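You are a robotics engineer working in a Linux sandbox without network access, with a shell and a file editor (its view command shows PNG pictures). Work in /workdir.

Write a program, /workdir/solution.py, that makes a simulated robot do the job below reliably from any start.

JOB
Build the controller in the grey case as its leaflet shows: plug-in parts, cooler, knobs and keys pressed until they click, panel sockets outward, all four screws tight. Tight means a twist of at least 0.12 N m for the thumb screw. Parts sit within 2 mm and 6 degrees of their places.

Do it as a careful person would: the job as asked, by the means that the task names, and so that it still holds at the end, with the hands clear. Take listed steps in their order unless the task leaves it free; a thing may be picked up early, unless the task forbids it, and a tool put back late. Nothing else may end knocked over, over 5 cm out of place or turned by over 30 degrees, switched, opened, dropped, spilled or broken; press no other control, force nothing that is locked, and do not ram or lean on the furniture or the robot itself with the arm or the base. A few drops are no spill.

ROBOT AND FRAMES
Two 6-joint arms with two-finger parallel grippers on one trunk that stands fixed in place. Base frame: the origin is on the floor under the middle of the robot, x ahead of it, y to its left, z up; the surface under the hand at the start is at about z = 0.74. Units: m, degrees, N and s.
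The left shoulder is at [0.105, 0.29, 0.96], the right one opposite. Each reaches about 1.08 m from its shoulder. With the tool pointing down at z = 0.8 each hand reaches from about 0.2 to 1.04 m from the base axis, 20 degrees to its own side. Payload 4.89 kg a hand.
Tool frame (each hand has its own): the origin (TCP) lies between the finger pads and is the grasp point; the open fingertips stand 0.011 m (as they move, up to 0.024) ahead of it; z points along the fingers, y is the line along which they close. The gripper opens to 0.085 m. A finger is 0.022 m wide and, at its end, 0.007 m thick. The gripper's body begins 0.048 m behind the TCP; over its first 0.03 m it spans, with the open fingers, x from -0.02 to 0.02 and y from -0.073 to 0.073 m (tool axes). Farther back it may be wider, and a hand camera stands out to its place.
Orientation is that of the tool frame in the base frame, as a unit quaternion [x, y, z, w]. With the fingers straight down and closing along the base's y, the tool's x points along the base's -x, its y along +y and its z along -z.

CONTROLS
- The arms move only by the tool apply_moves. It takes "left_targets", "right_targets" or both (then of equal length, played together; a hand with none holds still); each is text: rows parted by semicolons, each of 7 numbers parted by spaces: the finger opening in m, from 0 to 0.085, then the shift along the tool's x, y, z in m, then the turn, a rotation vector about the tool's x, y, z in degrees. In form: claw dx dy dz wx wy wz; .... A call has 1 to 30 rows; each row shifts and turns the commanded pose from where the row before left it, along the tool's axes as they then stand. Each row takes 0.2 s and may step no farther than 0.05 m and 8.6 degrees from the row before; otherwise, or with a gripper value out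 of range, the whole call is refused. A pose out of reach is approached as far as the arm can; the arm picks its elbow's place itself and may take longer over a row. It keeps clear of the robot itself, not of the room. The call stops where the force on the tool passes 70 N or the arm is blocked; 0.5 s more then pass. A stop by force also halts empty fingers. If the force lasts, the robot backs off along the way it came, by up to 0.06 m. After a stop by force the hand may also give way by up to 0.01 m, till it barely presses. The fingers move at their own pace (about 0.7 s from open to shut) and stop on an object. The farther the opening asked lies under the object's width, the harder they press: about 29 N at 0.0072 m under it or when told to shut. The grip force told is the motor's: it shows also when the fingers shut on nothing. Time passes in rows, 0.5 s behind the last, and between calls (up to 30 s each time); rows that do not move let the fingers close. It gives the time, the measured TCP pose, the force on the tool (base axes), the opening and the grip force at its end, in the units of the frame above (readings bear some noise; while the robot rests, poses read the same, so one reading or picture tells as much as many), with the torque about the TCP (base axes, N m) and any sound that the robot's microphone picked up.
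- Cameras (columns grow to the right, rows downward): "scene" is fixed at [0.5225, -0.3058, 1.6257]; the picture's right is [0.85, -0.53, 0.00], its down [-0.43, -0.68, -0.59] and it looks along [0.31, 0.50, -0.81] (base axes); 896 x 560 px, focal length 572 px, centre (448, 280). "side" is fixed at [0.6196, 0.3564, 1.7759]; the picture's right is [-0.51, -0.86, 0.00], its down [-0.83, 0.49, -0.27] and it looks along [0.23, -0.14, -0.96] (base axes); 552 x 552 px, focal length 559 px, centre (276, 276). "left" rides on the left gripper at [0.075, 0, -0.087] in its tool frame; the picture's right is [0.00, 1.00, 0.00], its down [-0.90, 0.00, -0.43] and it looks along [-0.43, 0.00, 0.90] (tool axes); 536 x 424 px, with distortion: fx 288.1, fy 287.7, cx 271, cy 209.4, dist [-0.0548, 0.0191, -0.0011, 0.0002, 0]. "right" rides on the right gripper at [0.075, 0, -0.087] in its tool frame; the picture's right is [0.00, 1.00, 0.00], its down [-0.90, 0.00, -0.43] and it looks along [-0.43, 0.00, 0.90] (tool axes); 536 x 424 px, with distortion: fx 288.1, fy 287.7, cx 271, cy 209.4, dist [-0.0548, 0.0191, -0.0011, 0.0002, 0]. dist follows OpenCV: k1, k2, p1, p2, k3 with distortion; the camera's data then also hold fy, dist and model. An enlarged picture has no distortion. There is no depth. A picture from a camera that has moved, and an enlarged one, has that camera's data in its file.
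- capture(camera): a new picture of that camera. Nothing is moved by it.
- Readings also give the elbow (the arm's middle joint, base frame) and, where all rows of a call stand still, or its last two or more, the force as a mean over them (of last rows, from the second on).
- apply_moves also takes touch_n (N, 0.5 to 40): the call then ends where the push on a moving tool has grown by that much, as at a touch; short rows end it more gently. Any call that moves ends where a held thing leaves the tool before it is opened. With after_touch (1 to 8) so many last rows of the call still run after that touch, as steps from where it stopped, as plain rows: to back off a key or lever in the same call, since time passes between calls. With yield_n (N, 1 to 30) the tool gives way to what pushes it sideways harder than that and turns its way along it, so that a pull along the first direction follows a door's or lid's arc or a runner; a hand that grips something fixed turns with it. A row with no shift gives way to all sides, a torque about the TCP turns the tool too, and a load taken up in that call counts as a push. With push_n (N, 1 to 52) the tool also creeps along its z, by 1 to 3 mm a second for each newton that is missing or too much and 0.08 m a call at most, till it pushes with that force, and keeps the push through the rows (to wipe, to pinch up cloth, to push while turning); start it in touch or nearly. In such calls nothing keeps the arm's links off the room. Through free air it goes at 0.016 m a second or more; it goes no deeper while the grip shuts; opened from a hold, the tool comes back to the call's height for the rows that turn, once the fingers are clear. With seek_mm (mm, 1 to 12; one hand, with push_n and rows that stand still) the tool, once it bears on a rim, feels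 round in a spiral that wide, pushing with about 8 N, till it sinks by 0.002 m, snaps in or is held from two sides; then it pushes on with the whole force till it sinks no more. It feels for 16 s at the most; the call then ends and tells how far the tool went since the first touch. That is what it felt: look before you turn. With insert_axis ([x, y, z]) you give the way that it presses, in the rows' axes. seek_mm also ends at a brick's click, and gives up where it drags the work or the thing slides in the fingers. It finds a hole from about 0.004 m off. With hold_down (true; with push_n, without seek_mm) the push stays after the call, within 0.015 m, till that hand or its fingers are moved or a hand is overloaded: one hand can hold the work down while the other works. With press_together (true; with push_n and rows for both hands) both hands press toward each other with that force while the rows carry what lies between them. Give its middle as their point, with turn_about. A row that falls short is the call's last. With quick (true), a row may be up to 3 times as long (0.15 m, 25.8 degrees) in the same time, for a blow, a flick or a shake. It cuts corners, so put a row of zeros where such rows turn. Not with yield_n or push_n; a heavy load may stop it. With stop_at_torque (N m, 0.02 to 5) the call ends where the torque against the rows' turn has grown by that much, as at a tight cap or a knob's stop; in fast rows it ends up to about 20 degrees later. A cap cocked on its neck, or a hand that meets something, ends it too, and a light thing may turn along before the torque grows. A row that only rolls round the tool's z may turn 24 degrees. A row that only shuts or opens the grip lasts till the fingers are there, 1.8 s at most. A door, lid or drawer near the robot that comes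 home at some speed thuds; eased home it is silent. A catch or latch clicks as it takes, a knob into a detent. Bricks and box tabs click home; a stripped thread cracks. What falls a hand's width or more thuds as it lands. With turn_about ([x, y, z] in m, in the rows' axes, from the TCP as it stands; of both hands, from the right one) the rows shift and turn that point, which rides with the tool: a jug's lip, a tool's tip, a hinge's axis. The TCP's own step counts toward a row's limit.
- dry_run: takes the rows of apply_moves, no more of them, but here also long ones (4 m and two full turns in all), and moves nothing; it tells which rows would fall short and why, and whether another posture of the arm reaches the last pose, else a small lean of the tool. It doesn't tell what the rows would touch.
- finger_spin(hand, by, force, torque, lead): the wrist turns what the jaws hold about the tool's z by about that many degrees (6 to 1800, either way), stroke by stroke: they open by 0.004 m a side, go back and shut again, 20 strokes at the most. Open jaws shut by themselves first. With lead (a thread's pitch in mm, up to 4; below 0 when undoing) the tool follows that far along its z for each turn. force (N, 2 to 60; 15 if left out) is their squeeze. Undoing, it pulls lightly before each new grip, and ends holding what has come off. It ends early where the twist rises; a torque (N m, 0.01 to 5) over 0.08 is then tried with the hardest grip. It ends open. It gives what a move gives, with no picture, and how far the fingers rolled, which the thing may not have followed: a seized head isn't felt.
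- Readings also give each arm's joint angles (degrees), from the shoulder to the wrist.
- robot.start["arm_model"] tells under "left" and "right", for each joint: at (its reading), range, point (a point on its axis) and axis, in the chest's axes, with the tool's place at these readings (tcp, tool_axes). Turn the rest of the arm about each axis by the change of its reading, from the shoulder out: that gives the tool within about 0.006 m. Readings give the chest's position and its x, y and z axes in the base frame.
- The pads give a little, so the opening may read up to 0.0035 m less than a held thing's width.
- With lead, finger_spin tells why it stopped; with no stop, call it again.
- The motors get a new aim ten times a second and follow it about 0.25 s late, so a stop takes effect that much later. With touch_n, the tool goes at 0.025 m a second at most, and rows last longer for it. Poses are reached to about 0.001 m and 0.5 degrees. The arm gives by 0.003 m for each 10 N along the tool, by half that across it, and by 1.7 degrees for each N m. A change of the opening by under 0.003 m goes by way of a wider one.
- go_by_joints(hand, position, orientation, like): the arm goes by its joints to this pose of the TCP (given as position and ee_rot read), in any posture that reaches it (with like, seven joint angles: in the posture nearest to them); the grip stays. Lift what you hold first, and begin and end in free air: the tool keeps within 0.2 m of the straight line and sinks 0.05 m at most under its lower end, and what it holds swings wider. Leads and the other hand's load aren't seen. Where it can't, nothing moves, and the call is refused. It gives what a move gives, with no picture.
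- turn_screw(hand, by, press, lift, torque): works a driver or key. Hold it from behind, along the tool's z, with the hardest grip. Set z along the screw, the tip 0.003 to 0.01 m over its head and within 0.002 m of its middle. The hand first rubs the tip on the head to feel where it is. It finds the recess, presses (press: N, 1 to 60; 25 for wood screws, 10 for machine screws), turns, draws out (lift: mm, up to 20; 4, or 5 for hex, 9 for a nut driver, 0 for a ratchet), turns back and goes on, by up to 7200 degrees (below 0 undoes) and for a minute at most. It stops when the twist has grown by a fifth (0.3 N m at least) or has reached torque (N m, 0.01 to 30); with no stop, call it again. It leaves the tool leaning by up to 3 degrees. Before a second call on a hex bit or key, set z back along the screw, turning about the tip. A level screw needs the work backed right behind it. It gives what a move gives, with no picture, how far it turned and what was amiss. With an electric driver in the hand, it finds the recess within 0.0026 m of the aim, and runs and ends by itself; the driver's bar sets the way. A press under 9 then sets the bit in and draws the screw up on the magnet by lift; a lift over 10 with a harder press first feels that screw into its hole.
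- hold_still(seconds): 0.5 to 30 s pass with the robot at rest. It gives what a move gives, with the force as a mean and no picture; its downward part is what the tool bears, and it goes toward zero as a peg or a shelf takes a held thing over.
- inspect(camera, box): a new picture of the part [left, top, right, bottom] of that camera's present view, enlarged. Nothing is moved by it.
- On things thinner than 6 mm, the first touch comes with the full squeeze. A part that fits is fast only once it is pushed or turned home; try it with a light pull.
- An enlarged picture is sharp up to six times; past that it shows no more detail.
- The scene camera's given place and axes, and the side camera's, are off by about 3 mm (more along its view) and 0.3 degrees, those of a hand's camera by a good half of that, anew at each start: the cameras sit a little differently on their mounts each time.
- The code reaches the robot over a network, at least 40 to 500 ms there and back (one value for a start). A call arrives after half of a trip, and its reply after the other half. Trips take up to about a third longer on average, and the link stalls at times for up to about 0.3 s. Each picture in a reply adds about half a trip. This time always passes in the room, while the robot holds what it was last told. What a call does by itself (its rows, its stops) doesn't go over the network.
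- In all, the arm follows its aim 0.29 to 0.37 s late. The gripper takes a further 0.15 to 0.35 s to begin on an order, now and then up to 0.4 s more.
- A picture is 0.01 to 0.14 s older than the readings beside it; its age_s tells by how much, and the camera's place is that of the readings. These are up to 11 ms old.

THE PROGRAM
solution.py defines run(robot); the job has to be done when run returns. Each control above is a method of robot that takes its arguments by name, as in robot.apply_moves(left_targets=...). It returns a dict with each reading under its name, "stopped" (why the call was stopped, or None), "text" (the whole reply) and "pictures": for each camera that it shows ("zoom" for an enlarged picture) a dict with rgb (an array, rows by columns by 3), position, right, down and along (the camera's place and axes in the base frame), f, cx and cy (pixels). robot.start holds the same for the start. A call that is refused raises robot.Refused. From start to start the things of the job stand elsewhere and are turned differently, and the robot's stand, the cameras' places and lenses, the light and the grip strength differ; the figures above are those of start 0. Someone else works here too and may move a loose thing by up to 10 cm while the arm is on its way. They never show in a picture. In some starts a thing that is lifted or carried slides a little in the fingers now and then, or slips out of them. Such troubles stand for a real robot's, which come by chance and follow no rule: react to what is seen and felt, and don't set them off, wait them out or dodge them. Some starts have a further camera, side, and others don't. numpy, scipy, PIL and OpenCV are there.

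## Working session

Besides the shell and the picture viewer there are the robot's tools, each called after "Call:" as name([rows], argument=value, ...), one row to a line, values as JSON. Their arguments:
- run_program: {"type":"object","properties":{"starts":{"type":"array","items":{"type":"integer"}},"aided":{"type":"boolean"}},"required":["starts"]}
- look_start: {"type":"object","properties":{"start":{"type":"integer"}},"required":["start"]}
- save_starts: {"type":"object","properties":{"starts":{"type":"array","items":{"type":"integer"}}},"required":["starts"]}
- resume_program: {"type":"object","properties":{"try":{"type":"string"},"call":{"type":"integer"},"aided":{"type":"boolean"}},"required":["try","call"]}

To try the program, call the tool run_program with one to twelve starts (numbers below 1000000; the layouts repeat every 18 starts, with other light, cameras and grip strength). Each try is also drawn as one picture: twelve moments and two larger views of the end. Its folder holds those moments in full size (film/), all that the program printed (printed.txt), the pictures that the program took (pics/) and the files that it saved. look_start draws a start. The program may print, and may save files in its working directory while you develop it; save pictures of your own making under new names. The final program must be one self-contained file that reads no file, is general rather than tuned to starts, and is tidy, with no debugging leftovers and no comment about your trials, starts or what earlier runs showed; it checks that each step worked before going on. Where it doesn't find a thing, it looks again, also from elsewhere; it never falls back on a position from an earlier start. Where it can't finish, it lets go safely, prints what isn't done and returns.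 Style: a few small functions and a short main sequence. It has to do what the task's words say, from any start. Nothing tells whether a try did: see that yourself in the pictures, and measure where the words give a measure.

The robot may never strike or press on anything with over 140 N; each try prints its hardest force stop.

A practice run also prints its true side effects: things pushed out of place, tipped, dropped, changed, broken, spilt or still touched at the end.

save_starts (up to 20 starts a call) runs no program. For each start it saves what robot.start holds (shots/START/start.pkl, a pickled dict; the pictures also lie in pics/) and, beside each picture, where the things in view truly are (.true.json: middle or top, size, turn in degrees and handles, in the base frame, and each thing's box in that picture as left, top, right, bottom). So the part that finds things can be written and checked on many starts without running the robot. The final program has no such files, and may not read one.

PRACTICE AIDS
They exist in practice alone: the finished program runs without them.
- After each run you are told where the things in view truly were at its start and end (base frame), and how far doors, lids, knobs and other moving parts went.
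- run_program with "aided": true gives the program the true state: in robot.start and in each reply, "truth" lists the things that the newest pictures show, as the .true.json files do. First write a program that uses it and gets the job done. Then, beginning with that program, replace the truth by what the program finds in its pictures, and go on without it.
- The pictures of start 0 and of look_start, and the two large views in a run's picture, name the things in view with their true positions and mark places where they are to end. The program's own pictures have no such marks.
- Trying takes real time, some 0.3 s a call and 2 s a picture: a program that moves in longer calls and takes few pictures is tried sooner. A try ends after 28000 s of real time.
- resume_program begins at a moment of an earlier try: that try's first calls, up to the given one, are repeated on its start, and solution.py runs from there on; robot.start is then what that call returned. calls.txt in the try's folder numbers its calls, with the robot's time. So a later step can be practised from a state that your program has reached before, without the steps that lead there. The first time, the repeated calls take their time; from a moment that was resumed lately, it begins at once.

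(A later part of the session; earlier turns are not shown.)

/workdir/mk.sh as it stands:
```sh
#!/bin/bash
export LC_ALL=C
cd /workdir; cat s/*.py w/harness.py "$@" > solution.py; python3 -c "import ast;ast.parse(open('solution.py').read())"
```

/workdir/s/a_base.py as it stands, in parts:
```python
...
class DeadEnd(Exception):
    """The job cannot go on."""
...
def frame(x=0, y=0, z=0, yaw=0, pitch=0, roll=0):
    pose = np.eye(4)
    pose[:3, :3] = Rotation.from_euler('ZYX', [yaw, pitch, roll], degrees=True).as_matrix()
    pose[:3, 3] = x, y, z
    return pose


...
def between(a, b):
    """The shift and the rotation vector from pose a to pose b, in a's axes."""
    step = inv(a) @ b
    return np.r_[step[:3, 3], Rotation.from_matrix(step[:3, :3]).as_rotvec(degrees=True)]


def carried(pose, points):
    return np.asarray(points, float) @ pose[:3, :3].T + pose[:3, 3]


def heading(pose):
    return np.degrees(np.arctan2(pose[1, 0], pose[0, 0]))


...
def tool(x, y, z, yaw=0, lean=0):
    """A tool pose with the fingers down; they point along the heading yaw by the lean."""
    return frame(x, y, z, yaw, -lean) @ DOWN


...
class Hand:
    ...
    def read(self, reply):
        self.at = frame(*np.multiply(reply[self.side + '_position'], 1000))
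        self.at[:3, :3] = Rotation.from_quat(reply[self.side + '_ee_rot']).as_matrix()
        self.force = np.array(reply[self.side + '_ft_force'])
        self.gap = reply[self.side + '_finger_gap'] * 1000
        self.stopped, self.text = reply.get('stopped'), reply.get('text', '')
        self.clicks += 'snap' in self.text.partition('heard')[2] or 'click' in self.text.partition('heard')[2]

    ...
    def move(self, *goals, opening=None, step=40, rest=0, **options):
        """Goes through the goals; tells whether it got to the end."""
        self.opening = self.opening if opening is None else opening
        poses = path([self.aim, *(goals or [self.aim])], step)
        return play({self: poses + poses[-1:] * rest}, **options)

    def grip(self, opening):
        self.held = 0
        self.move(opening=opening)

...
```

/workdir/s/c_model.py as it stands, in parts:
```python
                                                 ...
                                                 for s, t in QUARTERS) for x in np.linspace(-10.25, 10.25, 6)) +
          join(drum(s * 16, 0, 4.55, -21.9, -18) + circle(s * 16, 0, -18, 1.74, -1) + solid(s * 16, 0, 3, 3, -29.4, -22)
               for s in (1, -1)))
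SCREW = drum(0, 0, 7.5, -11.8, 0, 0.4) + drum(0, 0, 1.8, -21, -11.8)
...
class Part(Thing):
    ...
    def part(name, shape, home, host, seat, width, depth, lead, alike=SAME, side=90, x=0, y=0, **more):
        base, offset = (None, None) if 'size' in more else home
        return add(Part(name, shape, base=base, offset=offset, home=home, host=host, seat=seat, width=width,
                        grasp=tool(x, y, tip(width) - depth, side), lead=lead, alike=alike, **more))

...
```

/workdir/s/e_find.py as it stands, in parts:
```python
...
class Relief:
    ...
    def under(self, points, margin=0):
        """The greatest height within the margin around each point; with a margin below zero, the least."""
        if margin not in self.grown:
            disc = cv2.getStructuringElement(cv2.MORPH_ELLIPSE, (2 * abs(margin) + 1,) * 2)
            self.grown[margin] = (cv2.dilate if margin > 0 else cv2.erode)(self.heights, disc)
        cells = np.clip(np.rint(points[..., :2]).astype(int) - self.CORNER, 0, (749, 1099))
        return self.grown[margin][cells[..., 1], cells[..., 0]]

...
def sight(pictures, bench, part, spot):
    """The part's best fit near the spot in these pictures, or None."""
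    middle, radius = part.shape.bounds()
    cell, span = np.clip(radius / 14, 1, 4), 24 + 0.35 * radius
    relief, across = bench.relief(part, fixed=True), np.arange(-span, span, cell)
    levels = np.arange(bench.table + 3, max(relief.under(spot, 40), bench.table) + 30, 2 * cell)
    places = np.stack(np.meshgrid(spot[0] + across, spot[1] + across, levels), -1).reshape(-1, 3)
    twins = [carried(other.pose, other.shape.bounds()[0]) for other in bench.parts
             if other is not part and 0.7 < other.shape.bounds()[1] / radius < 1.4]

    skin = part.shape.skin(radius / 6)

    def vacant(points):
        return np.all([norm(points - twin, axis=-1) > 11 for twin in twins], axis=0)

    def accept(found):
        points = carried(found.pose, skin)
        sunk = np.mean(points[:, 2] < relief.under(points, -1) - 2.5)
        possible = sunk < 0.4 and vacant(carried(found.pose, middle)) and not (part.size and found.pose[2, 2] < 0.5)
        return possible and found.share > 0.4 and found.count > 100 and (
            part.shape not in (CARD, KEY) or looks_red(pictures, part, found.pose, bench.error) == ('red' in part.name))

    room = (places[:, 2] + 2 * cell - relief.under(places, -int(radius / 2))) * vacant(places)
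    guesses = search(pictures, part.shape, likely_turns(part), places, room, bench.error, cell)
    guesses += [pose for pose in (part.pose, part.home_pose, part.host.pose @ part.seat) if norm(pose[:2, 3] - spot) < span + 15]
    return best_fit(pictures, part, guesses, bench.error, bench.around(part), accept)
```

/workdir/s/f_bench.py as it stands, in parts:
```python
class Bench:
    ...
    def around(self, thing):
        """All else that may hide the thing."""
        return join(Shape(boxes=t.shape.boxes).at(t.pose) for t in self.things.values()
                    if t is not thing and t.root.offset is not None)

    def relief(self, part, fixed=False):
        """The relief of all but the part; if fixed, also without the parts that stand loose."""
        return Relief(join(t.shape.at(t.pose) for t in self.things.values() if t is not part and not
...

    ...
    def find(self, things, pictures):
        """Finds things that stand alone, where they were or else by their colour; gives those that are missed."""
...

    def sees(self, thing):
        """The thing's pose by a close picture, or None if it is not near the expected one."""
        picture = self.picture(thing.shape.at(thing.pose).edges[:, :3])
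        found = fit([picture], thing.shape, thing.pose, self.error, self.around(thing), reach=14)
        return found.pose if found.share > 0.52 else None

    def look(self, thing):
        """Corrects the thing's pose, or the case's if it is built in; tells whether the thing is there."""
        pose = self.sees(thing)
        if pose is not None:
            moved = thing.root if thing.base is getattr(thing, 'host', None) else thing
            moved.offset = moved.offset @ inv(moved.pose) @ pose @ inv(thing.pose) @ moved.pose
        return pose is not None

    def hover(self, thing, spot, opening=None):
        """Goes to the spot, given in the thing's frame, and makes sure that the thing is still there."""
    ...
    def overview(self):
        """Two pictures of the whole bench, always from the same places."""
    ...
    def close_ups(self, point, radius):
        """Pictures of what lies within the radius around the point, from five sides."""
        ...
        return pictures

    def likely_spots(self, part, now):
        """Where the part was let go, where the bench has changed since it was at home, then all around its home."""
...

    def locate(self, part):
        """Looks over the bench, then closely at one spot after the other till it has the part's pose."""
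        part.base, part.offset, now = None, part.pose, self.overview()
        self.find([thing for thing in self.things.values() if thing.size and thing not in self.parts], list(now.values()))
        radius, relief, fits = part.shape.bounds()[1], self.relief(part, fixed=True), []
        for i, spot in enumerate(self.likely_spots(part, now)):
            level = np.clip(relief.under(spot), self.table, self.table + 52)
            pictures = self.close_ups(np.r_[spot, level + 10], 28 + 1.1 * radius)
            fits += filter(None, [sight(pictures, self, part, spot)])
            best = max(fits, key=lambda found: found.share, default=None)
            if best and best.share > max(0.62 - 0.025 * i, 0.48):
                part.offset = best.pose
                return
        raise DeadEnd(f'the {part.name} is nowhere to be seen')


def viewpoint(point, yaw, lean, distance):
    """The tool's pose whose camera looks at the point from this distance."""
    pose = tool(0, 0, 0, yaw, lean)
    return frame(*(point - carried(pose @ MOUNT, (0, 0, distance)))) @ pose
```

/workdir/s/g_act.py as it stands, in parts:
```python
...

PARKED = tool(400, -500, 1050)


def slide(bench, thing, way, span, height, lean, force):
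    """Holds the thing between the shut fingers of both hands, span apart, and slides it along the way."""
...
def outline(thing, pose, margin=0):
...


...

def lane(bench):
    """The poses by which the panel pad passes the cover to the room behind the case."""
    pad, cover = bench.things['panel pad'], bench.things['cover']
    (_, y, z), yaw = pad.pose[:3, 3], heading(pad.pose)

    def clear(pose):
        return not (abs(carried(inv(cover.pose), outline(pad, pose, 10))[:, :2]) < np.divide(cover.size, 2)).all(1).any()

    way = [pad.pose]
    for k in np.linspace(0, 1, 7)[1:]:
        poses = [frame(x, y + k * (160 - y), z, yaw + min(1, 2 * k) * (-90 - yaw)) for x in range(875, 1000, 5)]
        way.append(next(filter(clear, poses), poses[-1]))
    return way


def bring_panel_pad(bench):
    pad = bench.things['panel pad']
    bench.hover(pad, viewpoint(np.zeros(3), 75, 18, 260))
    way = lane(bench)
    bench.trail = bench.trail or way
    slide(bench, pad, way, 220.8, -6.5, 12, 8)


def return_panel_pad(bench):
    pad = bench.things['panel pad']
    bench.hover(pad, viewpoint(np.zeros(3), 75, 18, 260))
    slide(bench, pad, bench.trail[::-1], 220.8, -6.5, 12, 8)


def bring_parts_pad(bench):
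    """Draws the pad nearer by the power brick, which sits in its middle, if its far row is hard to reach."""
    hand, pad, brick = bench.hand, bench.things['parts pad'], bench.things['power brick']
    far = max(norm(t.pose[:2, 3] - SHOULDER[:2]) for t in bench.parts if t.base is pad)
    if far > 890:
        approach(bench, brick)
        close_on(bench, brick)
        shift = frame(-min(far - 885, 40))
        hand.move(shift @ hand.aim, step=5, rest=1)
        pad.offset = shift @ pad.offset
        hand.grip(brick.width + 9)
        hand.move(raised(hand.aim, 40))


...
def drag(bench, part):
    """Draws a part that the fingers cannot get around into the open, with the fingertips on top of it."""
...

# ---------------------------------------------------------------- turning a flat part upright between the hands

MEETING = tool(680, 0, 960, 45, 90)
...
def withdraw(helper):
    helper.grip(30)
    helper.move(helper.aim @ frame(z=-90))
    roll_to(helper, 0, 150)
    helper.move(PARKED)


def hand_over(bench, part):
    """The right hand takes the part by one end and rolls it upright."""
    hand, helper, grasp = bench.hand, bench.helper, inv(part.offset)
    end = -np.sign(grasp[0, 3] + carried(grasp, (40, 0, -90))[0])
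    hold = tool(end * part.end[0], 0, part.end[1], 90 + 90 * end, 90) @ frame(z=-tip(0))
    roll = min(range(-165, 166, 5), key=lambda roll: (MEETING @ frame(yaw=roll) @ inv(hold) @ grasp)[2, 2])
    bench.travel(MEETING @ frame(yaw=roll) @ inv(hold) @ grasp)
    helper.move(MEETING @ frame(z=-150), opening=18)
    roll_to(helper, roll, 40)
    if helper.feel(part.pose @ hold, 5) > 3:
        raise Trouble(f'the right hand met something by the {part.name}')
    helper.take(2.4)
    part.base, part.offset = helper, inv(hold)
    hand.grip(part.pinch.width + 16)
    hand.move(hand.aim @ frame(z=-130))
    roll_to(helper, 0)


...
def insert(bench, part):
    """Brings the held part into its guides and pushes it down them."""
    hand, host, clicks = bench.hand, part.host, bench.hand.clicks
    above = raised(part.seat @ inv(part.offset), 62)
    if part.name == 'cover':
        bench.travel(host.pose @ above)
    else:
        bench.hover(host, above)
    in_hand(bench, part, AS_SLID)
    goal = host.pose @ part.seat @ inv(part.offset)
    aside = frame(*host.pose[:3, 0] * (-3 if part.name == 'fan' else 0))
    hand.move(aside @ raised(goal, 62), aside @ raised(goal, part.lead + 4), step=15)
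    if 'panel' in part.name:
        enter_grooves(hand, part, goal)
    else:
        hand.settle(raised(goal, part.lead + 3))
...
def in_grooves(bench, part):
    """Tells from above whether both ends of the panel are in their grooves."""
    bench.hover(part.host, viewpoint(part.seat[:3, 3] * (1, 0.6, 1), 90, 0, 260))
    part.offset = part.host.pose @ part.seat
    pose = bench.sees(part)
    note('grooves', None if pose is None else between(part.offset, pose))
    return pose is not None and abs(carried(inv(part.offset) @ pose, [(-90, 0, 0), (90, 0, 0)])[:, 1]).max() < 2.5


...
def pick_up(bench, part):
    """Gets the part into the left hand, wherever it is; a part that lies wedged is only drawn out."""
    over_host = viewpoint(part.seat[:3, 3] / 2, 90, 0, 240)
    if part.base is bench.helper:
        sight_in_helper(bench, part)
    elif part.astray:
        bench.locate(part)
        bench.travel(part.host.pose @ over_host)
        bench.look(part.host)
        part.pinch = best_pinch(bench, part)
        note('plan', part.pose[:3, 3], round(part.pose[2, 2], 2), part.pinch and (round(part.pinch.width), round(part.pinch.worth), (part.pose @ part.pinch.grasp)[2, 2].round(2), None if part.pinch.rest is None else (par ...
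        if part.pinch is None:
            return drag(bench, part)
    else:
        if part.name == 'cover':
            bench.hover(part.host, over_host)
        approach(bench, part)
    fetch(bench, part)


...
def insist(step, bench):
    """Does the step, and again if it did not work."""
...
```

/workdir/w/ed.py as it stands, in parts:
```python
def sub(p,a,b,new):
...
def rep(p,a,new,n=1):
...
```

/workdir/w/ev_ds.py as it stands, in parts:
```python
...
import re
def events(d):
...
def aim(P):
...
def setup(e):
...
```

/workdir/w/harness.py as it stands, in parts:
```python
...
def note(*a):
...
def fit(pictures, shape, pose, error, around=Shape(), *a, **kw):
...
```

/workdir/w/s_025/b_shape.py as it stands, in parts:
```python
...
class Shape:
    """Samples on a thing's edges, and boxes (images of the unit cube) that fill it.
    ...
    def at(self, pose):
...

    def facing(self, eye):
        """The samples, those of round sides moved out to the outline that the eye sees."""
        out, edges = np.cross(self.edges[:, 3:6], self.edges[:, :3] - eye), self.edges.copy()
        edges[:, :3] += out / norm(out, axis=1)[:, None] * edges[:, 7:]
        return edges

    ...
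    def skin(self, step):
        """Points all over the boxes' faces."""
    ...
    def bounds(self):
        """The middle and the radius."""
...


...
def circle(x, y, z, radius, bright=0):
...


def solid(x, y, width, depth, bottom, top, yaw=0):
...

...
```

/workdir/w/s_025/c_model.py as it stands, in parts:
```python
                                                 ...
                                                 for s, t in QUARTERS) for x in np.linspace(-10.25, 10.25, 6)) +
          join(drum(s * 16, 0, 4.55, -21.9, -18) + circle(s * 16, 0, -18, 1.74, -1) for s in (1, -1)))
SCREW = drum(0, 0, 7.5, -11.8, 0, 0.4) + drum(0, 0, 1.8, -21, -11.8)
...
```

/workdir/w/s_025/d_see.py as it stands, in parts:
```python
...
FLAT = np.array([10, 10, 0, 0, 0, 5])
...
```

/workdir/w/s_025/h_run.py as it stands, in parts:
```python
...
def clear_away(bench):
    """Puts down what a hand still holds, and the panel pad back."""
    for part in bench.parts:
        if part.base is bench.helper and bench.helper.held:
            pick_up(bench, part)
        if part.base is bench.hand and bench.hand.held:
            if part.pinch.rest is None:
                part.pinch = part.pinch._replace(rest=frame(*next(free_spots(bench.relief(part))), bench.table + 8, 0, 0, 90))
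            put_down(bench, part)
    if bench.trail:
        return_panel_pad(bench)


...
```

```bash
cd /workdir && cat > /tmp/e.py <<'E'
exec(open('/workdir/w/ed.py').read())
rep('s/e_find.py','''    skin = part.shape.skin(radius / 6)

    def vacant''','''    skin, others = part.shape.skin(radius / 9), bench.relief(part)

    def vacant''')
rep('s/e_find.py','''for other in bench.parts
             if other is not part and 0.7 < other.shape.bounds()[1] / radius < 1.4]

''','''for other in bench.parts
             if other is not part and 0.7 < other.shape.bounds()[1] / radius < 1.4]
''')
rep('s/e_find.py','''        points = carried(found.pose, skin)
        sunk = np.mean(points[:, 2] < relief.under(points, -1) - 2.5)
        possible = sunk < 0.4 and vacant(carried(found.pose, middle)) and not (part.size and found.pose[2, 2] < 0.5)
''','''        points, upright = carried(found.pose, skin), max((found.pose @ turn)[2, 2] for turn in part.alike) > 0.8
        sunk = np.mean(points[:, 2] < others.under(points, -2) - 2.5)
        note('sunk', round(sunk, 2), upright, round(found.share, 2))
        possible = sunk < (0.45 if upright else 0.08) and vacant(carried(found.pose, middle)) and (upright or not part.size)
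''')
rep('s/c_model.py','''circle(s * 16, 0, -18, 1.74, -1) + solid(s * 16, 0, 3, 3, -29.4, -22)
               for s in (1, -1)))''','''circle(s * 16, 0, -18, 1.74, -1) for s in (1, -1)))''')
rep('s/f_bench.py','''    def sees(self, thing):
        """The thing's pose by a close picture, or None if it is not near the expected one."""
        picture = self.picture(thing.shape.at(thing.pose).edges[:, :3])
        found = fit([picture], thing.shape, thing.pose, self.error, self.around(thing), reach=14)
        return found.pose if found.share > 0.52 else None

    def look(self, thing):
        """Corrects the thing's pose, or the case's if it is built in; tells whether the thing is there."""
        pose = self.sees(thing)
        if pose is not None:
            moved = thing.root if thing.base is getattr(thing, 'host', None) else thing
            moved.offset = moved.offset @ inv(moved.pose) @ pose @ inv(thing.pose) @ moved.pose
        return pose is not None
''','''    def sees(self, thing, doubt=FLAT):
        """The thing's fit in a close picture, near its expected pose."""
        picture = self.picture(thing.shape.at(thing.pose).edges[:, :3])
        return fit([picture], thing.shape, thing.pose, self.error, self.around(thing), doubt, reach=14)

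    def look(self, thing):
        """Corrects the thing's pose, or the case's if it is built in; tells whether the thing is there."""
        found = self.sees(thing)
        if found.share > 0.52:
            moved = thing.root if thing.base is getattr(thing, 'host', None) else thing
            moved.offset = moved.offset @ inv(moved.pose) @ found.pose @ inv(thing.pose) @ moved.pose
        return found.share > 0.52
''')
rep('s/g_act.py','''    bench.hover(part.host, viewpoint(part.seat[:3, 3] * (1, 0.6, 1), 90, 0, 260))
    part.offset = part.host.pose @ part.seat
    pose = bench.sees(part)
    note('grooves', None if pose is None else between(part.offset, pose))
    return pose is not None and abs(carried(inv(part.offset) @ pose, [(-90, 0, 0), (90, 0, 0)])[:, 1]).max() < 2.5
''','''    bench.hover(part.host, viewpoint(part.seat[:3, 3] * (1, 0.8, 1), 90, 0, 260))
    part.offset = part.host.pose @ part.seat
    found = bench.sees(part, (0, 10, 0, 0, 0, 5))
    note('grooves', between(part.offset, found.pose), found.share)
    return found.share > 0.3 and abs(carried(inv(part.offset) @ found.pose, [(-90, 0, 0), (90, 0, 0)])[:, 1]).max() < 2.8
''')
rep('s/g_act.py','helper.move(MEETING @ frame(z=-150), opening=18)','helper.move(MEETING @ frame(z=-150), opening=32)')
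rep('s/g_act.py','    helper.grip(30)\n','    helper.grip(32)\n')
rep('s/g_act.py','PARKED = tool(400, -500, 1050)\n','PARKED = tool(400, -500, 1050)\nBEHIND_CASE = np.array([875, 160])\n')
sub('s/g_act.py','def lane(bench):','def bring_parts_pad','''def lane(bench):
    """The poses by which the panel pad passes the cover to the room behind the case."""
    pad, cover = bench.things['panel pad'], bench.things['cover']
    (_, y, z), yaw = pad.pose[:3, 3], heading(pad.pose)

    def clear(pose):
        return not (abs(carried(inv(cover.home_pose), outline(pad, pose, 10))[:, :2]) < np.divide(cover.size, 2)).all(1).any()

    way = [pad.pose]
    for k in np.linspace(0, 1, 7)[1:]:
        poses = [frame(x, y + k * (BEHIND_CASE[1] - y), z, yaw + min(1, 2 * k) * (-90 - yaw))
                 for x in range(BEHIND_CASE[0], 1000, 5)]
        way.append(next(filter(clear, poses), poses[-1]))
    return way


def is_brought(pad):
    return norm(pad.pose[:2, 3] - BEHIND_CASE) < 35


def bring_panel_pad(bench):
    pad = bench.things['panel pad']
    if not is_brought(pad):
        bench.hover(pad, viewpoint(np.zeros(3), 75, 18, 260))
        way = lane(bench)
        bench.trail = bench.trail or way
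        slide(bench, pad, way, 220.8, -6.5, 12, 8)


def return_panel_pad(bench):
    pad = bench.things['panel pad']
    if bench.trail and norm(between(pad.pose, bench.trail[0])) > 20:
        bench.hover(pad, viewpoint(np.zeros(3), 75, 18, 260))
        slide(bench, pad, bench.trail[::-1], 220.8, -6.5, 12, 8)


''')
rep('s/g_act.py','''# ---------------------------------------------------------------- turning a flat''','''def make_room(bench, part):
    """Takes the panel pad away if the part lies between it and the case; else draws the part out."""
    pad = bench.things['panel pad']
    x, y, z = carried(inv(pad.pose) @ part.pose, part.shape.bounds()[0])
    if is_brought(pad) and abs(x) < 160 and -125 < y < -70 and z < 15:
        return_panel_pad(bench)
    else:
        drag(bench, part)


# ---------------------------------------------------------------- turning a flat''')
rep('s/g_act.py','return drag(bench, part)','return make_room(bench, part)')
rep('s/g_act.py','''    else:
        if part.name == 'cover':
            bench.hover(part.host, over_host)
        approach''','''    else:
        if part.base is bench.things['panel pad']:
            insist(bring_panel_pad, bench)
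        if part.name == 'cover':
            bench.hover(part.host, over_host)
        approach''')
rep('s/g_act.py','''    if bench.trail:
        return_panel_pad(bench)
''','''    return_panel_pad(bench)
''')
E
python3 /tmp/e.py && cat s/h_run.py | head -5; grep -n "def clear_away" -r s; grep -n "before" s/h_run.py; python3 - <<'E'
exec(open('/workdir/w/ed.py').read())
import re
print(open('/workdir/s/h_run.py').read())
E
```

```text
s/h_run.py:9:def clear_away(bench):
24:    before = {'board': [get_to_know, bring_case], 'power brick': [bring_parts_pad], 'black panel': [bring_case, bring_panel_pad]}
27:            for step in before.get(part.name, []):


def get_to_know(bench):
    bench.helper.move(PARKED)
    bench.survey(*[thing for thing in bench.things.values() if thing.size])
    bench.calibrate()


def clear_away(bench):
    """Puts down what a hand still holds, and the panel pad back."""
    for part in bench.parts:
        if part.base is bench.helper and bench.helper.held:
            pick_up(bench, part)
        if part.base is bench.hand and bench.hand.held:
            if part.pinch.rest is None:
                part.pinch = part.pinch._replace(rest=frame(*next(free_spots(bench.relief(part))), bench.table + 8, 0, 0, 90))
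            put_down(bench, part)
    if bench.trail:
        return_panel_pad(bench)


def run(robot):
    bench = Bench(robot)
    before = {'board': [get_to_know, bring_case], 'power brick': [bring_parts_pad], 'black panel': [bring_case, bring_panel_pad]}
    try:
        for part in bench.parts:
            for step in before.get(part.name, []):
                insist(step, bench)
            build_in(bench, part)
    except DeadEnd as reason:
        print(f'Stopped: {reason}. Not built in:', ', '.join(p.name for p in bench.parts if p.base is not p.host))
    try:
        insist(clear_away, bench)
    except DeadEnd as reason:
        print(f'Not cleared away: {reason}.')
Traceback (most recent call last):
  File "/tmp/e.py", line 121, in <module>
    rep('s/g_act.py','''    if bench.trail:
    ~~~^^^^^^^^^^^^^^^^^^^^^^^^^^^^^^^^^^^^
  File "<string>", line 4, in rep
AssertionError:     if bench.trail:
        return_panel_pad(bench)
```

```bash
cd /workdir && cat > /tmp/e.py <<'E'
exec(open('/workdir/w/ed.py').read())
rep('s/h_run.py','''    if bench.trail:
        return_panel_pad(bench)
''','''    return_panel_pad(bench)
''')
rep('s/h_run.py',"""'black panel': [bring_case, bring_panel_pad]}""","""'black panel': [bring_case, bring_panel_pad]}""")
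rep('s/h_run.py','''    except DeadEnd as reason:
        print(f'Stopped''','''    except (DeadEnd, robot.Refused) as reason:
        print(f'Stopped''')
rep('s/h_run.py','''    except DeadEnd as reason:
        print(f'Not cleared''','''    except (DeadEnd, robot.Refused) as reason:
        print(f'Not cleared''')
E
python3 /tmp/e.py && ./mk.sh && cat > /tmp/r.py <<'E'
exec(open('/workdir/w/sm.py').read()); exec(open('/workdir/w/ev_ds.py').read())
L=[]
def note(*a):
    if a[0]=='sunk': L.append(a[1:])
for d in sys.argv[1:]:
  for e in events('/workdir/runs/'+d):
    if 'None None' in e['line']: continue
    b,P,part,spot=setup(e)
    if part.base is b.helper or 'z= ' in e['line']: continue
    if aim(P)[2]>900: continue
    part.base,part.offset=None,frame(0,0,0)
    L.clear(); f=sight(P,b,part,spot)
    print(e['line'][:120],'=>',f and (round(float(f.share),2),carried(f.pose,part.shape.bounds()[0]).round()),[(float(a),int(u),float(s)) for a,u,s in sorted(L,key=lambda x:-x[2])[:2]],flush=True)
E
(python3 /tmp/r.py 026_start37 026_start39 026_start40 > /tmp/r1.txt 2>&1 &  python3 /tmp/r.py 026_start38 > /tmp/r2.txt 2>&1; wait); cat /tmp/r1.txt /tmp/r2.txt
```

```text
[113 207s] SIGHT red card (0.88, 587, ([853.21, 290.35, 743.86]), 89) ('input card', (1.0), 90) => (0.88, array([853., 290., 744.])) [(0.0, 0, 0.88), (0.0, 0, 0.87)]
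[167 348s] SIGHT red card (0.88, 565, ([670.92, 138.92, 760.55]), 91) ('input card', (1.2), 91) => (0.88, array([671., 139., 761.])) [(0.0, 0, 0.88), (0.0, 0, 0.88)]
[262 548s] SIGHT cooler (0.81, 1236, ([857.52, 268.79, 750.98]), 90) ('processor cooler', (3.1), 90) => (0.81, array([855., 266., 751.])) [(0.0, 0, 0.81), (0.0, 0, 0.81)]
[301 656s] SIGHT cooler (0.89, 1486, ([630.15, 357.2 , 746.85]), 0) ('processor cooler', (4.3), 0) => (0.9, array([630., 357., 751.])) [(0.0, 1, 0.9), (0.0, 1, 0.9)]
[325 755s] SIGHT cooler (0.88, 1405, ([663.53, 334.5 , 747.04]), 0) ('processor cooler', (4.0), 0) => (0.88, array([664., 335., 751.])) [(0.0, 1, 0.88), (0.0, 1, 0.88)]
[427 943s] SIGHT black panel (0.87, 808, ([755.66, 201.81, 767.69]), 1) ('output panel', (1.4), 0) => (0.87, array([756., 202., 768.])) [(0.09, 1, 0.87), (0.09, 1, 0.87)]
[513 1105s] SIGHT blue panel (0.78, 369, ([782.59, 182.45, 745.93]), 86) ('input panel', (2.1), 90) => (0.78, array([783., 182., 746.])) [(0.0, 0, 0.79), (0.0, 0, 0.79)]
[535 1200s] SIGHT blue panel (0.78, 426, ([783.72, 64.41, 744.83]), 85) ('input panel', (1.1), 90) => (0.78, array([784.,  64., 745.])) [(0.0, 0, 0.8), (0.0, 0, 0.79)]
[693 1549s] SIGHT green key (0.92, 380, ([854.41, -13.69, 747.22]), 91) ('key cap', (0.9), 90) => (0.93, array([854., -14., 747.])) [(0.0, 0, 0.93), (0.0, 0, 0.91)]
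[729 1649s] SIGHT green key (0.9, 365, ([819.82, -33.44, 747.06]), 87) ('key cap', (0.5), 86) => (0.91, array([820., -33., 747.])) [(0.0, 0, 0.91), (0.0, 0, 0.9)]
[775 1752s] SIGHT green key (0.88, 330, ([646.74, 184.48, 799.48]), 1) ('key cap', (0.8), 0) => (0.89, array([647., 184., 799.])) [(0.0, 1, 0.9), (0.0, 1, 0.89)]
[127 250s] SIGHT red card (0.86, 607, ([746.25, 220.28, 754.22]), 89) ('input card', (0.8), 90) => (0.86, array([746., 220., 754.])) [(0.0, 0, 0.87), (0.0, 0, 0.86)]
[224 431s] SIGHT cooler (0.91, 1444, ([892.06, 290.16, 747.74]), 0) ('processor cooler', (3.4), 0) => (0.91, array([892., 290., 751.])) [(0.0, 1, 0.91), (0.0, 1, 0.91)]
[321 605s] SIGHT black panel (0.84, 808, ([756.12, 219.4 , 767.92]), 1) ('output panel', (1.1), 0) => (0.84, array([756., 219., 768.])) [(0.09, 1, 0.85), (0.09, 1, 0.84)]
[387 738s] SIGHT blue panel (0.72, 373, ([781.13, 179.46, 744.55]), 95) ('input panel', (0.8), 90) => (0.55, array([756., 206., 767.])) [(0.0, 0, 0.72), (0.0, 0, 0.72)]
[408 817s] SIGHT blue panel (0.92, 362, ([778.51, 160.42, 744.8 ]), 91) ('input panel', (1.1), 90) => (0.92, array([779., 160., 745.])) [(0.02, 0, 0.93), (0.02, 0, 0.92)]
[495 1019s] SIGHT green key (0.87, 331, ([818.76, 486.36, 759.92]), 1) ('key cap', (1.2), 0) => (0.86, array([819., 486., 760.])) [(0.0, 1, 0.87), (0.0, 1, 0.87)]
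[529 1086s] SIGHT green key (0.96, 403, ([633.11, 58.23, 747. ]), 180) ('key cap', (1.3), 180) => (0.96, array([633.,  58., 747.])) [(0.0, 0, 0.96), (0.0, 0, 0.96)]
[576 1198s] SIGHT green key (0.94, 352, ([643.34, 53.06, 747.42]), 90) ('key cap', (1.2), 90) => (0.93, array([643.,  53., 747.])) [(0.0, 0, 0.93), (0.0, 0, 0.93)]
[612 1284s] SIGHT green key (0.91, 329, ([647.1 , 202.66, 800.08]), 1) ('key cap', (1.1), 0) => (0.91, array([647., 203., 800.])) [(0.0, 1, 0.92), (0.0, 1, 0.92)]
[124 211s] SIGHT red card (0.87, 626, ([845.02, 280.21, 744.16]), 92) ('input card', (1.0), 90) => (0.87, array([845., 280., 744.])) [(0.0, 0, 0.88), (0.0, 0, 0.88)]
[226 410s] SIGHT cooler (0.91, 1421, ([833.91, 314.76, 747.23]), 0) ('processor cooler', (3.8), 0) => (0.9, array([834., 315., 751.])) [(0.0, 1, 0.9), (0.0, 1, 0.9)]
[377 658s] SIGHT blue panel (0.94, 324, ([777.59, 171.28, 743.86]), 91) ('input panel', (0.5), 90) => (0.94, array([778., 171., 744.])) [(0.0, 0, 0.94), (0.0, 0, 0.94)]
[399 748s] SIGHT blue panel (0.89, 376, ([772.67, 289.14, 744.48]), 106) ('input panel', (0.6), 75) => (0.89, array([773., 289., 744.])) [(0.03, 0, 0.89), (0.03, 0, 0.89)]
[420 831s] SIGHT blue panel (0.87, 392, ([782.41, 302.93, 743.36]), 90) ('input panel', (0.9), 90) => (0.87, array([782., 303., 743.])) [(0.0, 0, 0.88), (0.0, 0, 0.87)]
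[624 1222s] SIGHT green key (0.92, 339, ([897.05, 12.11, 747.18]), 89) ('key cap', (1.0), 90) => (0.48, array([892.,  15., 746.])) [(0.0, 0, 0.5), (0.0, 0, 0.48)]
[669 1324s] SIGHT green key (0.9, 330, ([645.17, 174.94, 799.44]), 2) ('key cap', (0.9), 0) => (0.9, array([645., 175., 799.])) [(0.0, 1, 0.91), (0.0, 1, 0.91)]
[109 187s] SIGHT red card (0.84, 626, ([826.85, 242.95, 743.8 ]), 90) ('input card', (2.1), 90) => (0.83, array([827., 243., 744.])) [(0.0, 0, 0.84), (0.0, 0, 0.84)]
[291 491s] SIGHT blue panel (0.57, 300, ([633.96, 187.43, 760.59]), 58) ('controller case', (48.2), 0) => None [(0.38, 0, 0.46), (0.19, 0, 0.43)]
[302 536s] SIGHT blue panel (0.7, 330, ([906.33, 146.77, 749.12]), 89) ('thumb screw', (97.5), 0) => (0.41, array([892., 156., 751.])) [(0.81, 1, 0.98), (0.81, 0, 0.98)]
[334 662s] SIGHT blue panel (0.95, 180, ([909.42, 146.7 , 749.35]), 90) ('thumb screw', (99.9), 0) => (0.43, array([908., 167., 760.])) [(0.74, 0, 0.9), (0.74, 0, 0.9)]
[366 792s] SIGHT blue panel (0.92, 183, ([909.46, 146.76, 749.62]), 90) ('thumb screw', (99.8), 0) => (0.41, array([892., 160., 751.])) [(0.81, 1, 0.96), (0.81, 1, 0.95)]
[398 919s] SIGHT blue panel (0.68, 346, ([906.45, 170.09, 750.02]), 85) ('thumb screw', (83.8), 0) => (0.47, array([907., 167., 760.])) [(0.37, 0, 0.85), (0.29, 0, 0.84)]
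[419 1002s] SIGHT blue panel (0.56, 333, ([852.13, 242.36, 749.9 ]), 88) ('thumb screw', (18.9), 0) => None [(0.12, 0, 0.55), (0.12, 0, 0.55)]
[430 1054s] SIGHT blue panel (0.7, 339, ([906.27, 146.74, 749.21]), 89) ('thumb screw', (97.5), 0) => (0.45, array([902., 170., 754.])) [(0.78, 0, 0.92), (0.76, 0, 0.91)]
[462 1178s] SIGHT blue panel (0.45, 423, ([902.64, 170.04, 752.79]), 95) ('thumb screw', (80.5), 0) => (0.47, array([907., 166., 760.])) [(0.63, 0, 0.86), (0.63, 0, 0.86)]
[473 1222s] SIGHT blue panel (0.84, 403, ([741.13, 179.43, 789.66]), 91) ('input panel', (1.3), 90) => (0.84, array([741., 179., 790.])) [(0.0, 0, 0.84), (0.0, 0, 0.84)]
[814 2009s] SIGHT screw 1 (0.51, 234, ([867.81, 367.65, 765.92]), 23) ('backup battery', (9.5), 0) => (0.49, array([868., 367., 766.])) [(0.85, 0, 0.68), (0.18, 1, 0.54)]
[842 2087s] SIGHT screw 1 (0.59, 207, ([868.85, 368.51, 766.28]), 12) ('backup battery', (8.7), 0) => (0.64, array([870., 369., 765.])) [(0.32, 1, 0.64), (0.34, 1, 0.64)]
[987 2334s] SIGHT screw 1 (0.46, 365, ([830.81, 313.59, 748.07]), 95) ('backup battery', (7.7), 90) => (0.47, array([831., 314., 748.])) [(0.0, 0, 0.47), (0.0, 0, 0.46)]
[1009 2389s] SIGHT screw 1 (0.5, 171, ([866.92, 353.83, 751.97]), 68) ('case fan', (54.4), 0) => None [(0.39, 0, 0.56), (0.3, 0, 0.5)]
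[1020 2417s] SIGHT screw 1 (0.42, 229, ([885.04, 415.1 , 770.84]), 64) ('power brick', (13.8), 0) => None [(0.61, 1, 0.52), (0.62, 1, 0.46)]
[1031 2444s] SIGHT screw 1 (0.44, 289, ([831.15, 324.48, 747.36]), 28) ('backup battery', (10.3), 90) => (0.45, array([819., 315., 746.])) [(0.0, 0, 0.46), (0.0, 0, 0.45)]
[1070 2547s] SIGHT red key (0.92, 352, ([637.92, 56.49, 747.22]), 89) ('key cap', (1.1), 90) => (0.92, array([638.,  56., 747.])) [(0.0, 0, 0.93), (0.0, 0, 0.93)]
[1139 2670s] SIGHT red key (0.9, 337, ([647.5 , 172.57, 800.58]), 2) ('key cap', (0.8), 0) => (0.89, array([648., 173., 801.])) [(0.0, 1, 0.91), (0.0, 1, 0.9)]
```

```bash
cd /workdir && cat > /tmp/e.py <<'E'
exec(open('/workdir/w/ed.py').read())
rep('s/b_shape.py','''    def facing(self, eye):''','''    def grown(self, margin):
        sides = norm(self.boxes[:, :3, :3], axis=1)
        return Shape(self.edges, self.boxes * np.c_[1 + 2 * margin / sides, np.ones(len(sides))][:, None])

    def facing(self, eye):''')
rep('s/e_find.py','bench.error, bench.around(part), accept)','bench.error, bench.around(part).grown(1.2), accept)')
rep('s/e_find.py','axis=-1) > 11 for','axis=-1) > 11 + radius / 10 for')
E
python3 /tmp/e.py && ./mk.sh && sed -i "s/print(e\['line'\]\[:120\],'=>',/print(e['line'][:90],spot.round(),'=>',/; s/(round(float(f.share),2),/(round(float(f.share),2),f.count,/" /tmp/r.py && (python3 /tmp/r.py 026_start37 026_start39 026_start40 > /tmp/r1.txt 2>&1 &  python3 /tmp/r.py 026_start38 > /tmp/r2.txt 2>&1; wait); cat /tmp/r1.txt /tmp/r2.txt | sed -E 's/SIGHT //; s/array//; s/ +/ /g' | cut -c1-170
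```

```text
[113 207s] red card (0.88, 587, ([853.21, 290.35, 743.86]), 89) ('input card', (1.0) [832. 256.] => (0.88, 587, ([853., 290., 744.])) [(0.0, 0, 0.88), (0.0, 0, 0.87)]
[167 348s] red card (0.88, 565, ([670.92, 138.92, 760.55]), 91) ('input card', (1.2) [673. 140.] => (0.88, 519, ([671., 139., 761.])) [(0.0, 0, 0.88), (0.0, 0, 0.88)]
[262 548s] cooler (0.81, 1236, ([857.52, 268.79, 750.98]), 90) ('processor cooler', [855. 276.] => (0.81, 1254, ([855., 266., 751.])) [(0.0, 0, 0.81), (0.0, 0, 0.81)]
[301 656s] cooler (0.89, 1486, ([630.15, 357.2 , 746.85]), 0) ('processor cooler', ( [635. 359.] => (0.9, 1486, ([630., 357., 751.])) [(0.0, 1, 0.9), (0.0, 1, 0.9)]
[325 755s] cooler (0.88, 1405, ([663.53, 334.5 , 747.04]), 0) ('processor cooler', ( [629. 358.] => (0.88, 1398, ([664., 335., 751.])) [(0.0, 1, 0.88), (0.0, 1, 0.88)]
[427 943s] black panel (0.87, 808, ([755.66, 201.81, 767.69]), 1) ('output panel', ( [755. 202.] => (0.87, 806, ([756., 202., 768.])) [(0.09, 1, 0.87), (0.09, 1, 0.86)]
[513 1105s] blue panel (0.78, 369, ([782.59, 182.45, 745.93]), 86) ('input panel', ( [725. 184.] => (0.87, 313, ([782., 183., 743.])) [(0.0, 0, 0.92), (0.0, 0, 0.92)]
[535 1200s] blue panel (0.78, 426, ([783.72, 64.41, 744.83]), 85) ('input panel', (1 [784. 62.] => (0.85, 339, ([784., 64., 744.])) [(0.0, 0, 0.86), (0.0, 0, 0.86)]
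[693 1549s] green key (0.92, 380, ([854.41, -13.69, 747.22]), 91) ('key cap', (0.9), [827. -28.] => (0.93, 380, ([854., -14., 747.])) [(0.0, 0, 0.93), (0.0, 0, 0.91)]
[729 1649s] green key (0.9, 365, ([819.82, -33.44, 747.06]), 87) ('key cap', (0.5), [815. -31.] => (0.91, 365, ([820., -33., 747.])) [(0.0, 0, 0.91), (0.0, 0, 0.9)]
[775 1752s] green key (0.88, 330, ([646.74, 184.48, 799.48]), 1) ('key cap', (0.8), [645. 184.] => (0.89, 333, ([647., 184., 799.])) [(0.0, 1, 0.9), (0.0, 1, 0.89)]
[127 250s] red card (0.86, 607, ([746.25, 220.28, 754.22]), 89) ('input card', (0.8) [746. 224.] => (0.87, 595, ([746., 220., 754.])) [(0.0, 0, 0.87), (0.0, 0, 0.87)]
[224 431s] cooler (0.91, 1444, ([892.06, 290.16, 747.74]), 0) ('processor cooler', ( [860. 290.] => (0.91, 1441, ([892., 290., 751.])) [(0.0, 1, 0.91), (0.0, 1, 0.91)]
[321 605s] black panel (0.84, 808, ([756.12, 219.4 , 767.92]), 1) ('output panel', ( [755. 220.] => (0.88, 758, ([756., 219., 768.])) [(0.09, 1, 0.88), (0.09, 1, 0.88)]
[387 738s] blue panel (0.72, 373, ([781.13, 179.46, 744.55]), 95) ('input panel', (0 [807. 177.] => (0.85, 382, ([780., 180., 745.])) [(0.0, 0, 0.85), (0.0, 0, 0.85)]
[408 817s] blue panel (0.92, 362, ([778.51, 160.42, 744.8 ]), 91) ('input panel', (1 [780. 158.] => (0.93, 356, ([779., 160., 745.])) [(0.02, 0, 0.93), (0.02, 0, 0.93)]
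[495 1019s] green key (0.87, 331, ([818.76, 486.36, 759.92]), 1) ('key cap', (1.2), [818. 487.] => (0.84, 268, ([819., 486., 760.])) [(0.0, 1, 0.85), (0.0, 1, 0.85)]
[529 1086s] green key (0.96, 403, ([633.11, 58.23, 747. ]), 180) ('key cap', (1.3), [663. 51.] => (0.96, 403, ([633., 58., 747.])) [(0.0, 0, 0.96), (0.0, 0, 0.96)]
[576 1198s] green key (0.94, 352, ([643.34, 53.06, 747.42]), 90) ('key cap', (1.2), [644. 53.] => (0.93, 351, ([643., 53., 747.])) [(0.0, 0, 0.93), (0.0, 0, 0.93)]
[612 1284s] green key (0.91, 329, ([647.1 , 202.66, 800.08]), 1) ('key cap', (1.1), [648. 202.] => (0.91, 329, ([647., 203., 800.])) [(0.0, 1, 0.92), (0.0, 1, 0.92)]
[124 211s] red card (0.87, 626, ([845.02, 280.21, 744.16]), 92) ('input card', (1.0) [848. 298.] => (0.87, 626, ([845., 280., 744.])) [(0.0, 0, 0.88), (0.0, 0, 0.88)]
[226 410s] cooler (0.91, 1421, ([833.91, 314.76, 747.23]), 0) ('processor cooler', ( [851. 311.] => (0.9, 1421, ([834., 315., 751.])) [(0.0, 1, 0.9), (0.0, 1, 0.9)]
[377 658s] blue panel (0.94, 324, ([777.59, 171.28, 743.86]), 91) ('input panel', (0 [726. 178.] => (0.94, 288, ([778., 171., 744.])) [(0.0, 0, 0.94), (0.0, 0, 0.93)]
[399 748s] blue panel (0.89, 376, ([772.67, 289.14, 744.48]), 106) ('input panel', ( [778. 294.] => (0.88, 362, ([773., 289., 744.])) [(0.03, 0, 0.89), (0.03, 0, 0.88)]
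[420 831s] blue panel (0.87, 392, ([782.41, 302.93, 743.36]), 90) ('input panel', (0 [782. 307.] => (0.91, 371, ([782., 303., 743.])) [(0.0, 0, 0.92), (0.0, 0, 0.91)]
[624 1222s] green key (0.92, 339, ([897.05, 12.11, 747.18]), 89) ('key cap', (1.0), [863. 35.] => (0.48, 350, ([892., 15., 746.])) [(0.0, 0, 0.5), (0.0, 0, 0.48)]
[669 1324s] green key (0.9, 330, ([645.17, 174.94, 799.44]), 2) ('key cap', (0.9), 0 [645. 176.] => (0.9, 330, ([645., 175., 799.])) [(0.0, 1, 0.91), (0.0, 1, 0.91)]
[109 187s] red card (0.84, 626, ([826.85, 242.95, 743.8 ]), 90) ('input card', (2.1) [835. 260.] => (0.83, 626, ([827., 243., 744.])) [(0.0, 0, 0.84), (0.0, 0, 0.84)]
[291 491s] blue panel (0.57, 300, ([633.96, 187.43, 760.59]), 58) ('controller case' [689. 181.] => None [(0.21, 0, 0.43), (0.38, 0, 0.42)]
[302 536s] blue panel (0.7, 330, ([906.33, 146.77, 749.12]), 89) ('thumb screw', (97 [876. 161.] => None [(0.29, 0, 0.93), (0.15, 0, 0.64)]
[334 662s] blue panel (0.95, 180, ([909.42, 146.7 , 749.35]), 90) ('thumb screw', (9 [878. 164.] => (0.43, 483, ([892., 160., 750.])) [(0.2, 0, 0.98), (0.81, 0, 0.91)]
[366 792s] blue panel (0.92, 183, ([909.46, 146.76, 749.62]), 90) ('thumb screw', (9 [878. 164.] => (0.42, 505, ([892., 160., 751.])) [(0.81, 0, 1.0), (0.76, 0, 0.82)]
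[398 919s] blue panel (0.68, 346, ([906.45, 170.09, 750.02]), 85) ('thumb screw', (8 [878. 164.] => (0.45, 455, ([907., 167., 759.])) [(0.15, 0, 0.76), (0.15, 0, 0.75)]
[419 1002s] blue panel (0.56, 333, ([852.13, 242.36, 749.9 ]), 88) ('thumb screw', ( [849. 274.] => None [(0.62, 0, 0.53), (0.62, 0, 0.53)]
[430 1054s] blue panel (0.7, 339, ([906.27, 146.74, 749.21]), 89) ('thumb screw', (9 [878. 164.] => None [(0.18, 0, 1.0), (0.15, 0, 0.99)]
[462 1178s] blue panel (0.45, 423, ([902.64, 170.04, 752.79]), 95) ('thumb screw', ( [877. 165.] => (0.46, 450, ([907., 166., 759.])) [(0.73, 0, 0.85), (0.73, 0, 0.84)]
[473 1222s] blue panel (0.84, 403, ([741.13, 179.43, 789.66]), 91) ('input panel', ( [741. 163.] => (0.85, 397, ([741., 179., 790.])) [(0.0, 0, 0.85), (0.0, 0, 0.84)]
[814 2009s] screw 1 (0.51, 234, ([867.81, 367.65, 765.92]), 23) ('backup battery', ( [835. 341.] => (0.53, 190, ([868., 368., 765.])) [(0.31, 0, 0.61), (0.32, 0, 0.6)]
[842 2087s] screw 1 (0.59, 207, ([868.85, 368.51, 766.28]), 12) ('backup battery', ( [868. 368.] => (0.64, 157, ([869., 369., 765.])) [(0.32, 1, 0.67), (0.32, 1, 0.65)]
[987 2334s] screw 1 (0.46, 365, ([830.81, 313.59, 748.07]), 95) ('backup battery', ( [828. 313.] => (0.47, 366, ([831., 314., 748.])) [(0.0, 0, 0.47), (0.0, 0, 0.46)]
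[1009 2389s] screw 1 (0.5, 171, ([866.92, 353.83, 751.97]), 68) ('case fan', (54.4), [872. 359.] => None [(0.43, 0, 0.62), (0.37, 0, 0.61)]
[1020 2417s] screw 1 (0.42, 229, ([885.04, 415.1 , 770.84]), 64) ('power brick', (13 [871. 387.] => (0.45, 137, ([876., 409., 759.])) [(0.75, 0, 0.51), (0.74, 0, 0.5)]
[1031 2444s] screw 1 (0.44, 289, ([831.15, 324.48, 747.36]), 28) ('backup battery', [827. 342.] => (0.45, 372, ([819., 315., 746.])) [(0.0, 0, 0.46), (0.0, 0, 0.45)]
[1070 2547s] red key (0.92, 352, ([637.92, 56.49, 747.22]), 89) ('key cap', (1.1), 9 [660. 28.] => (0.92, 351, ([638., 56., 747.])) [(0.0, 0, 0.93), (0.0, 0, 0.93)]
[1139 2670s] red key (0.9, 337, ([647.5 , 172.57, 800.58]), 2) ('key cap', (0.8), 0) [647. 173.] => (0.89, 336, ([648., 173., 801.])) [(0.0, 1, 0.91), (0.0, 1, 0.91)]
```

```bash
cd /workdir && cat > /tmp/e.py <<'E'
exec(open('/workdir/w/ed.py').read())
rep('s/e_find.py',"""        note('sunk', round(sunk, 2), upright, round(found.share, 2))
""","")
sub('s/f_bench.py','    def locate(self, part):','def viewpoint','''    def examine(self, part, spot, again=True):
        """The part's fit in close-ups of the spot, or None; one that lies far out in them is looked at again."""
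        middle, radius = part.shape.bounds()
        level = np.clip(self.relief(part, fixed=True).under(spot), self.table, self.table + 52)
        found = sight(self.close_ups(np.r_[spot, level + 10], 28 + 1.1 * radius), self, part, spot)
        if again and found and 0.45 < found.share < 0.8 and norm(carried(found.pose, middle)[:2] - spot) > 20:
            return self.examine(part, carried(found.pose, middle)[:2], False)
        return found

    def locate(self, part):
        """Looks over the bench, then closely at one spot after the other till it has the part's pose."""
        part.base, part.offset, now, fits = None, part.pose, self.overview(), []
        self.find([thing for thing in self.things.values() if thing.size and thing not in self.parts], list(now.values()))
        for i, spot in enumerate(self.likely_spots(part, now)):
            fits += filter(None, [self.examine(part, spot)])
            best = max(fits, key=lambda found: found.share, default=None)
            if best and best.share > max(0.64 - 0.025 * i, 0.5):
                part.offset = best.pose
                return
        raise DeadEnd(f'the {part.name} is nowhere to be seen')


''')
E
python3 /tmp/e.py && ./mk.sh && rm -rf w/s_027 && cp -r s w/s_027
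```

```text
(no output)
```

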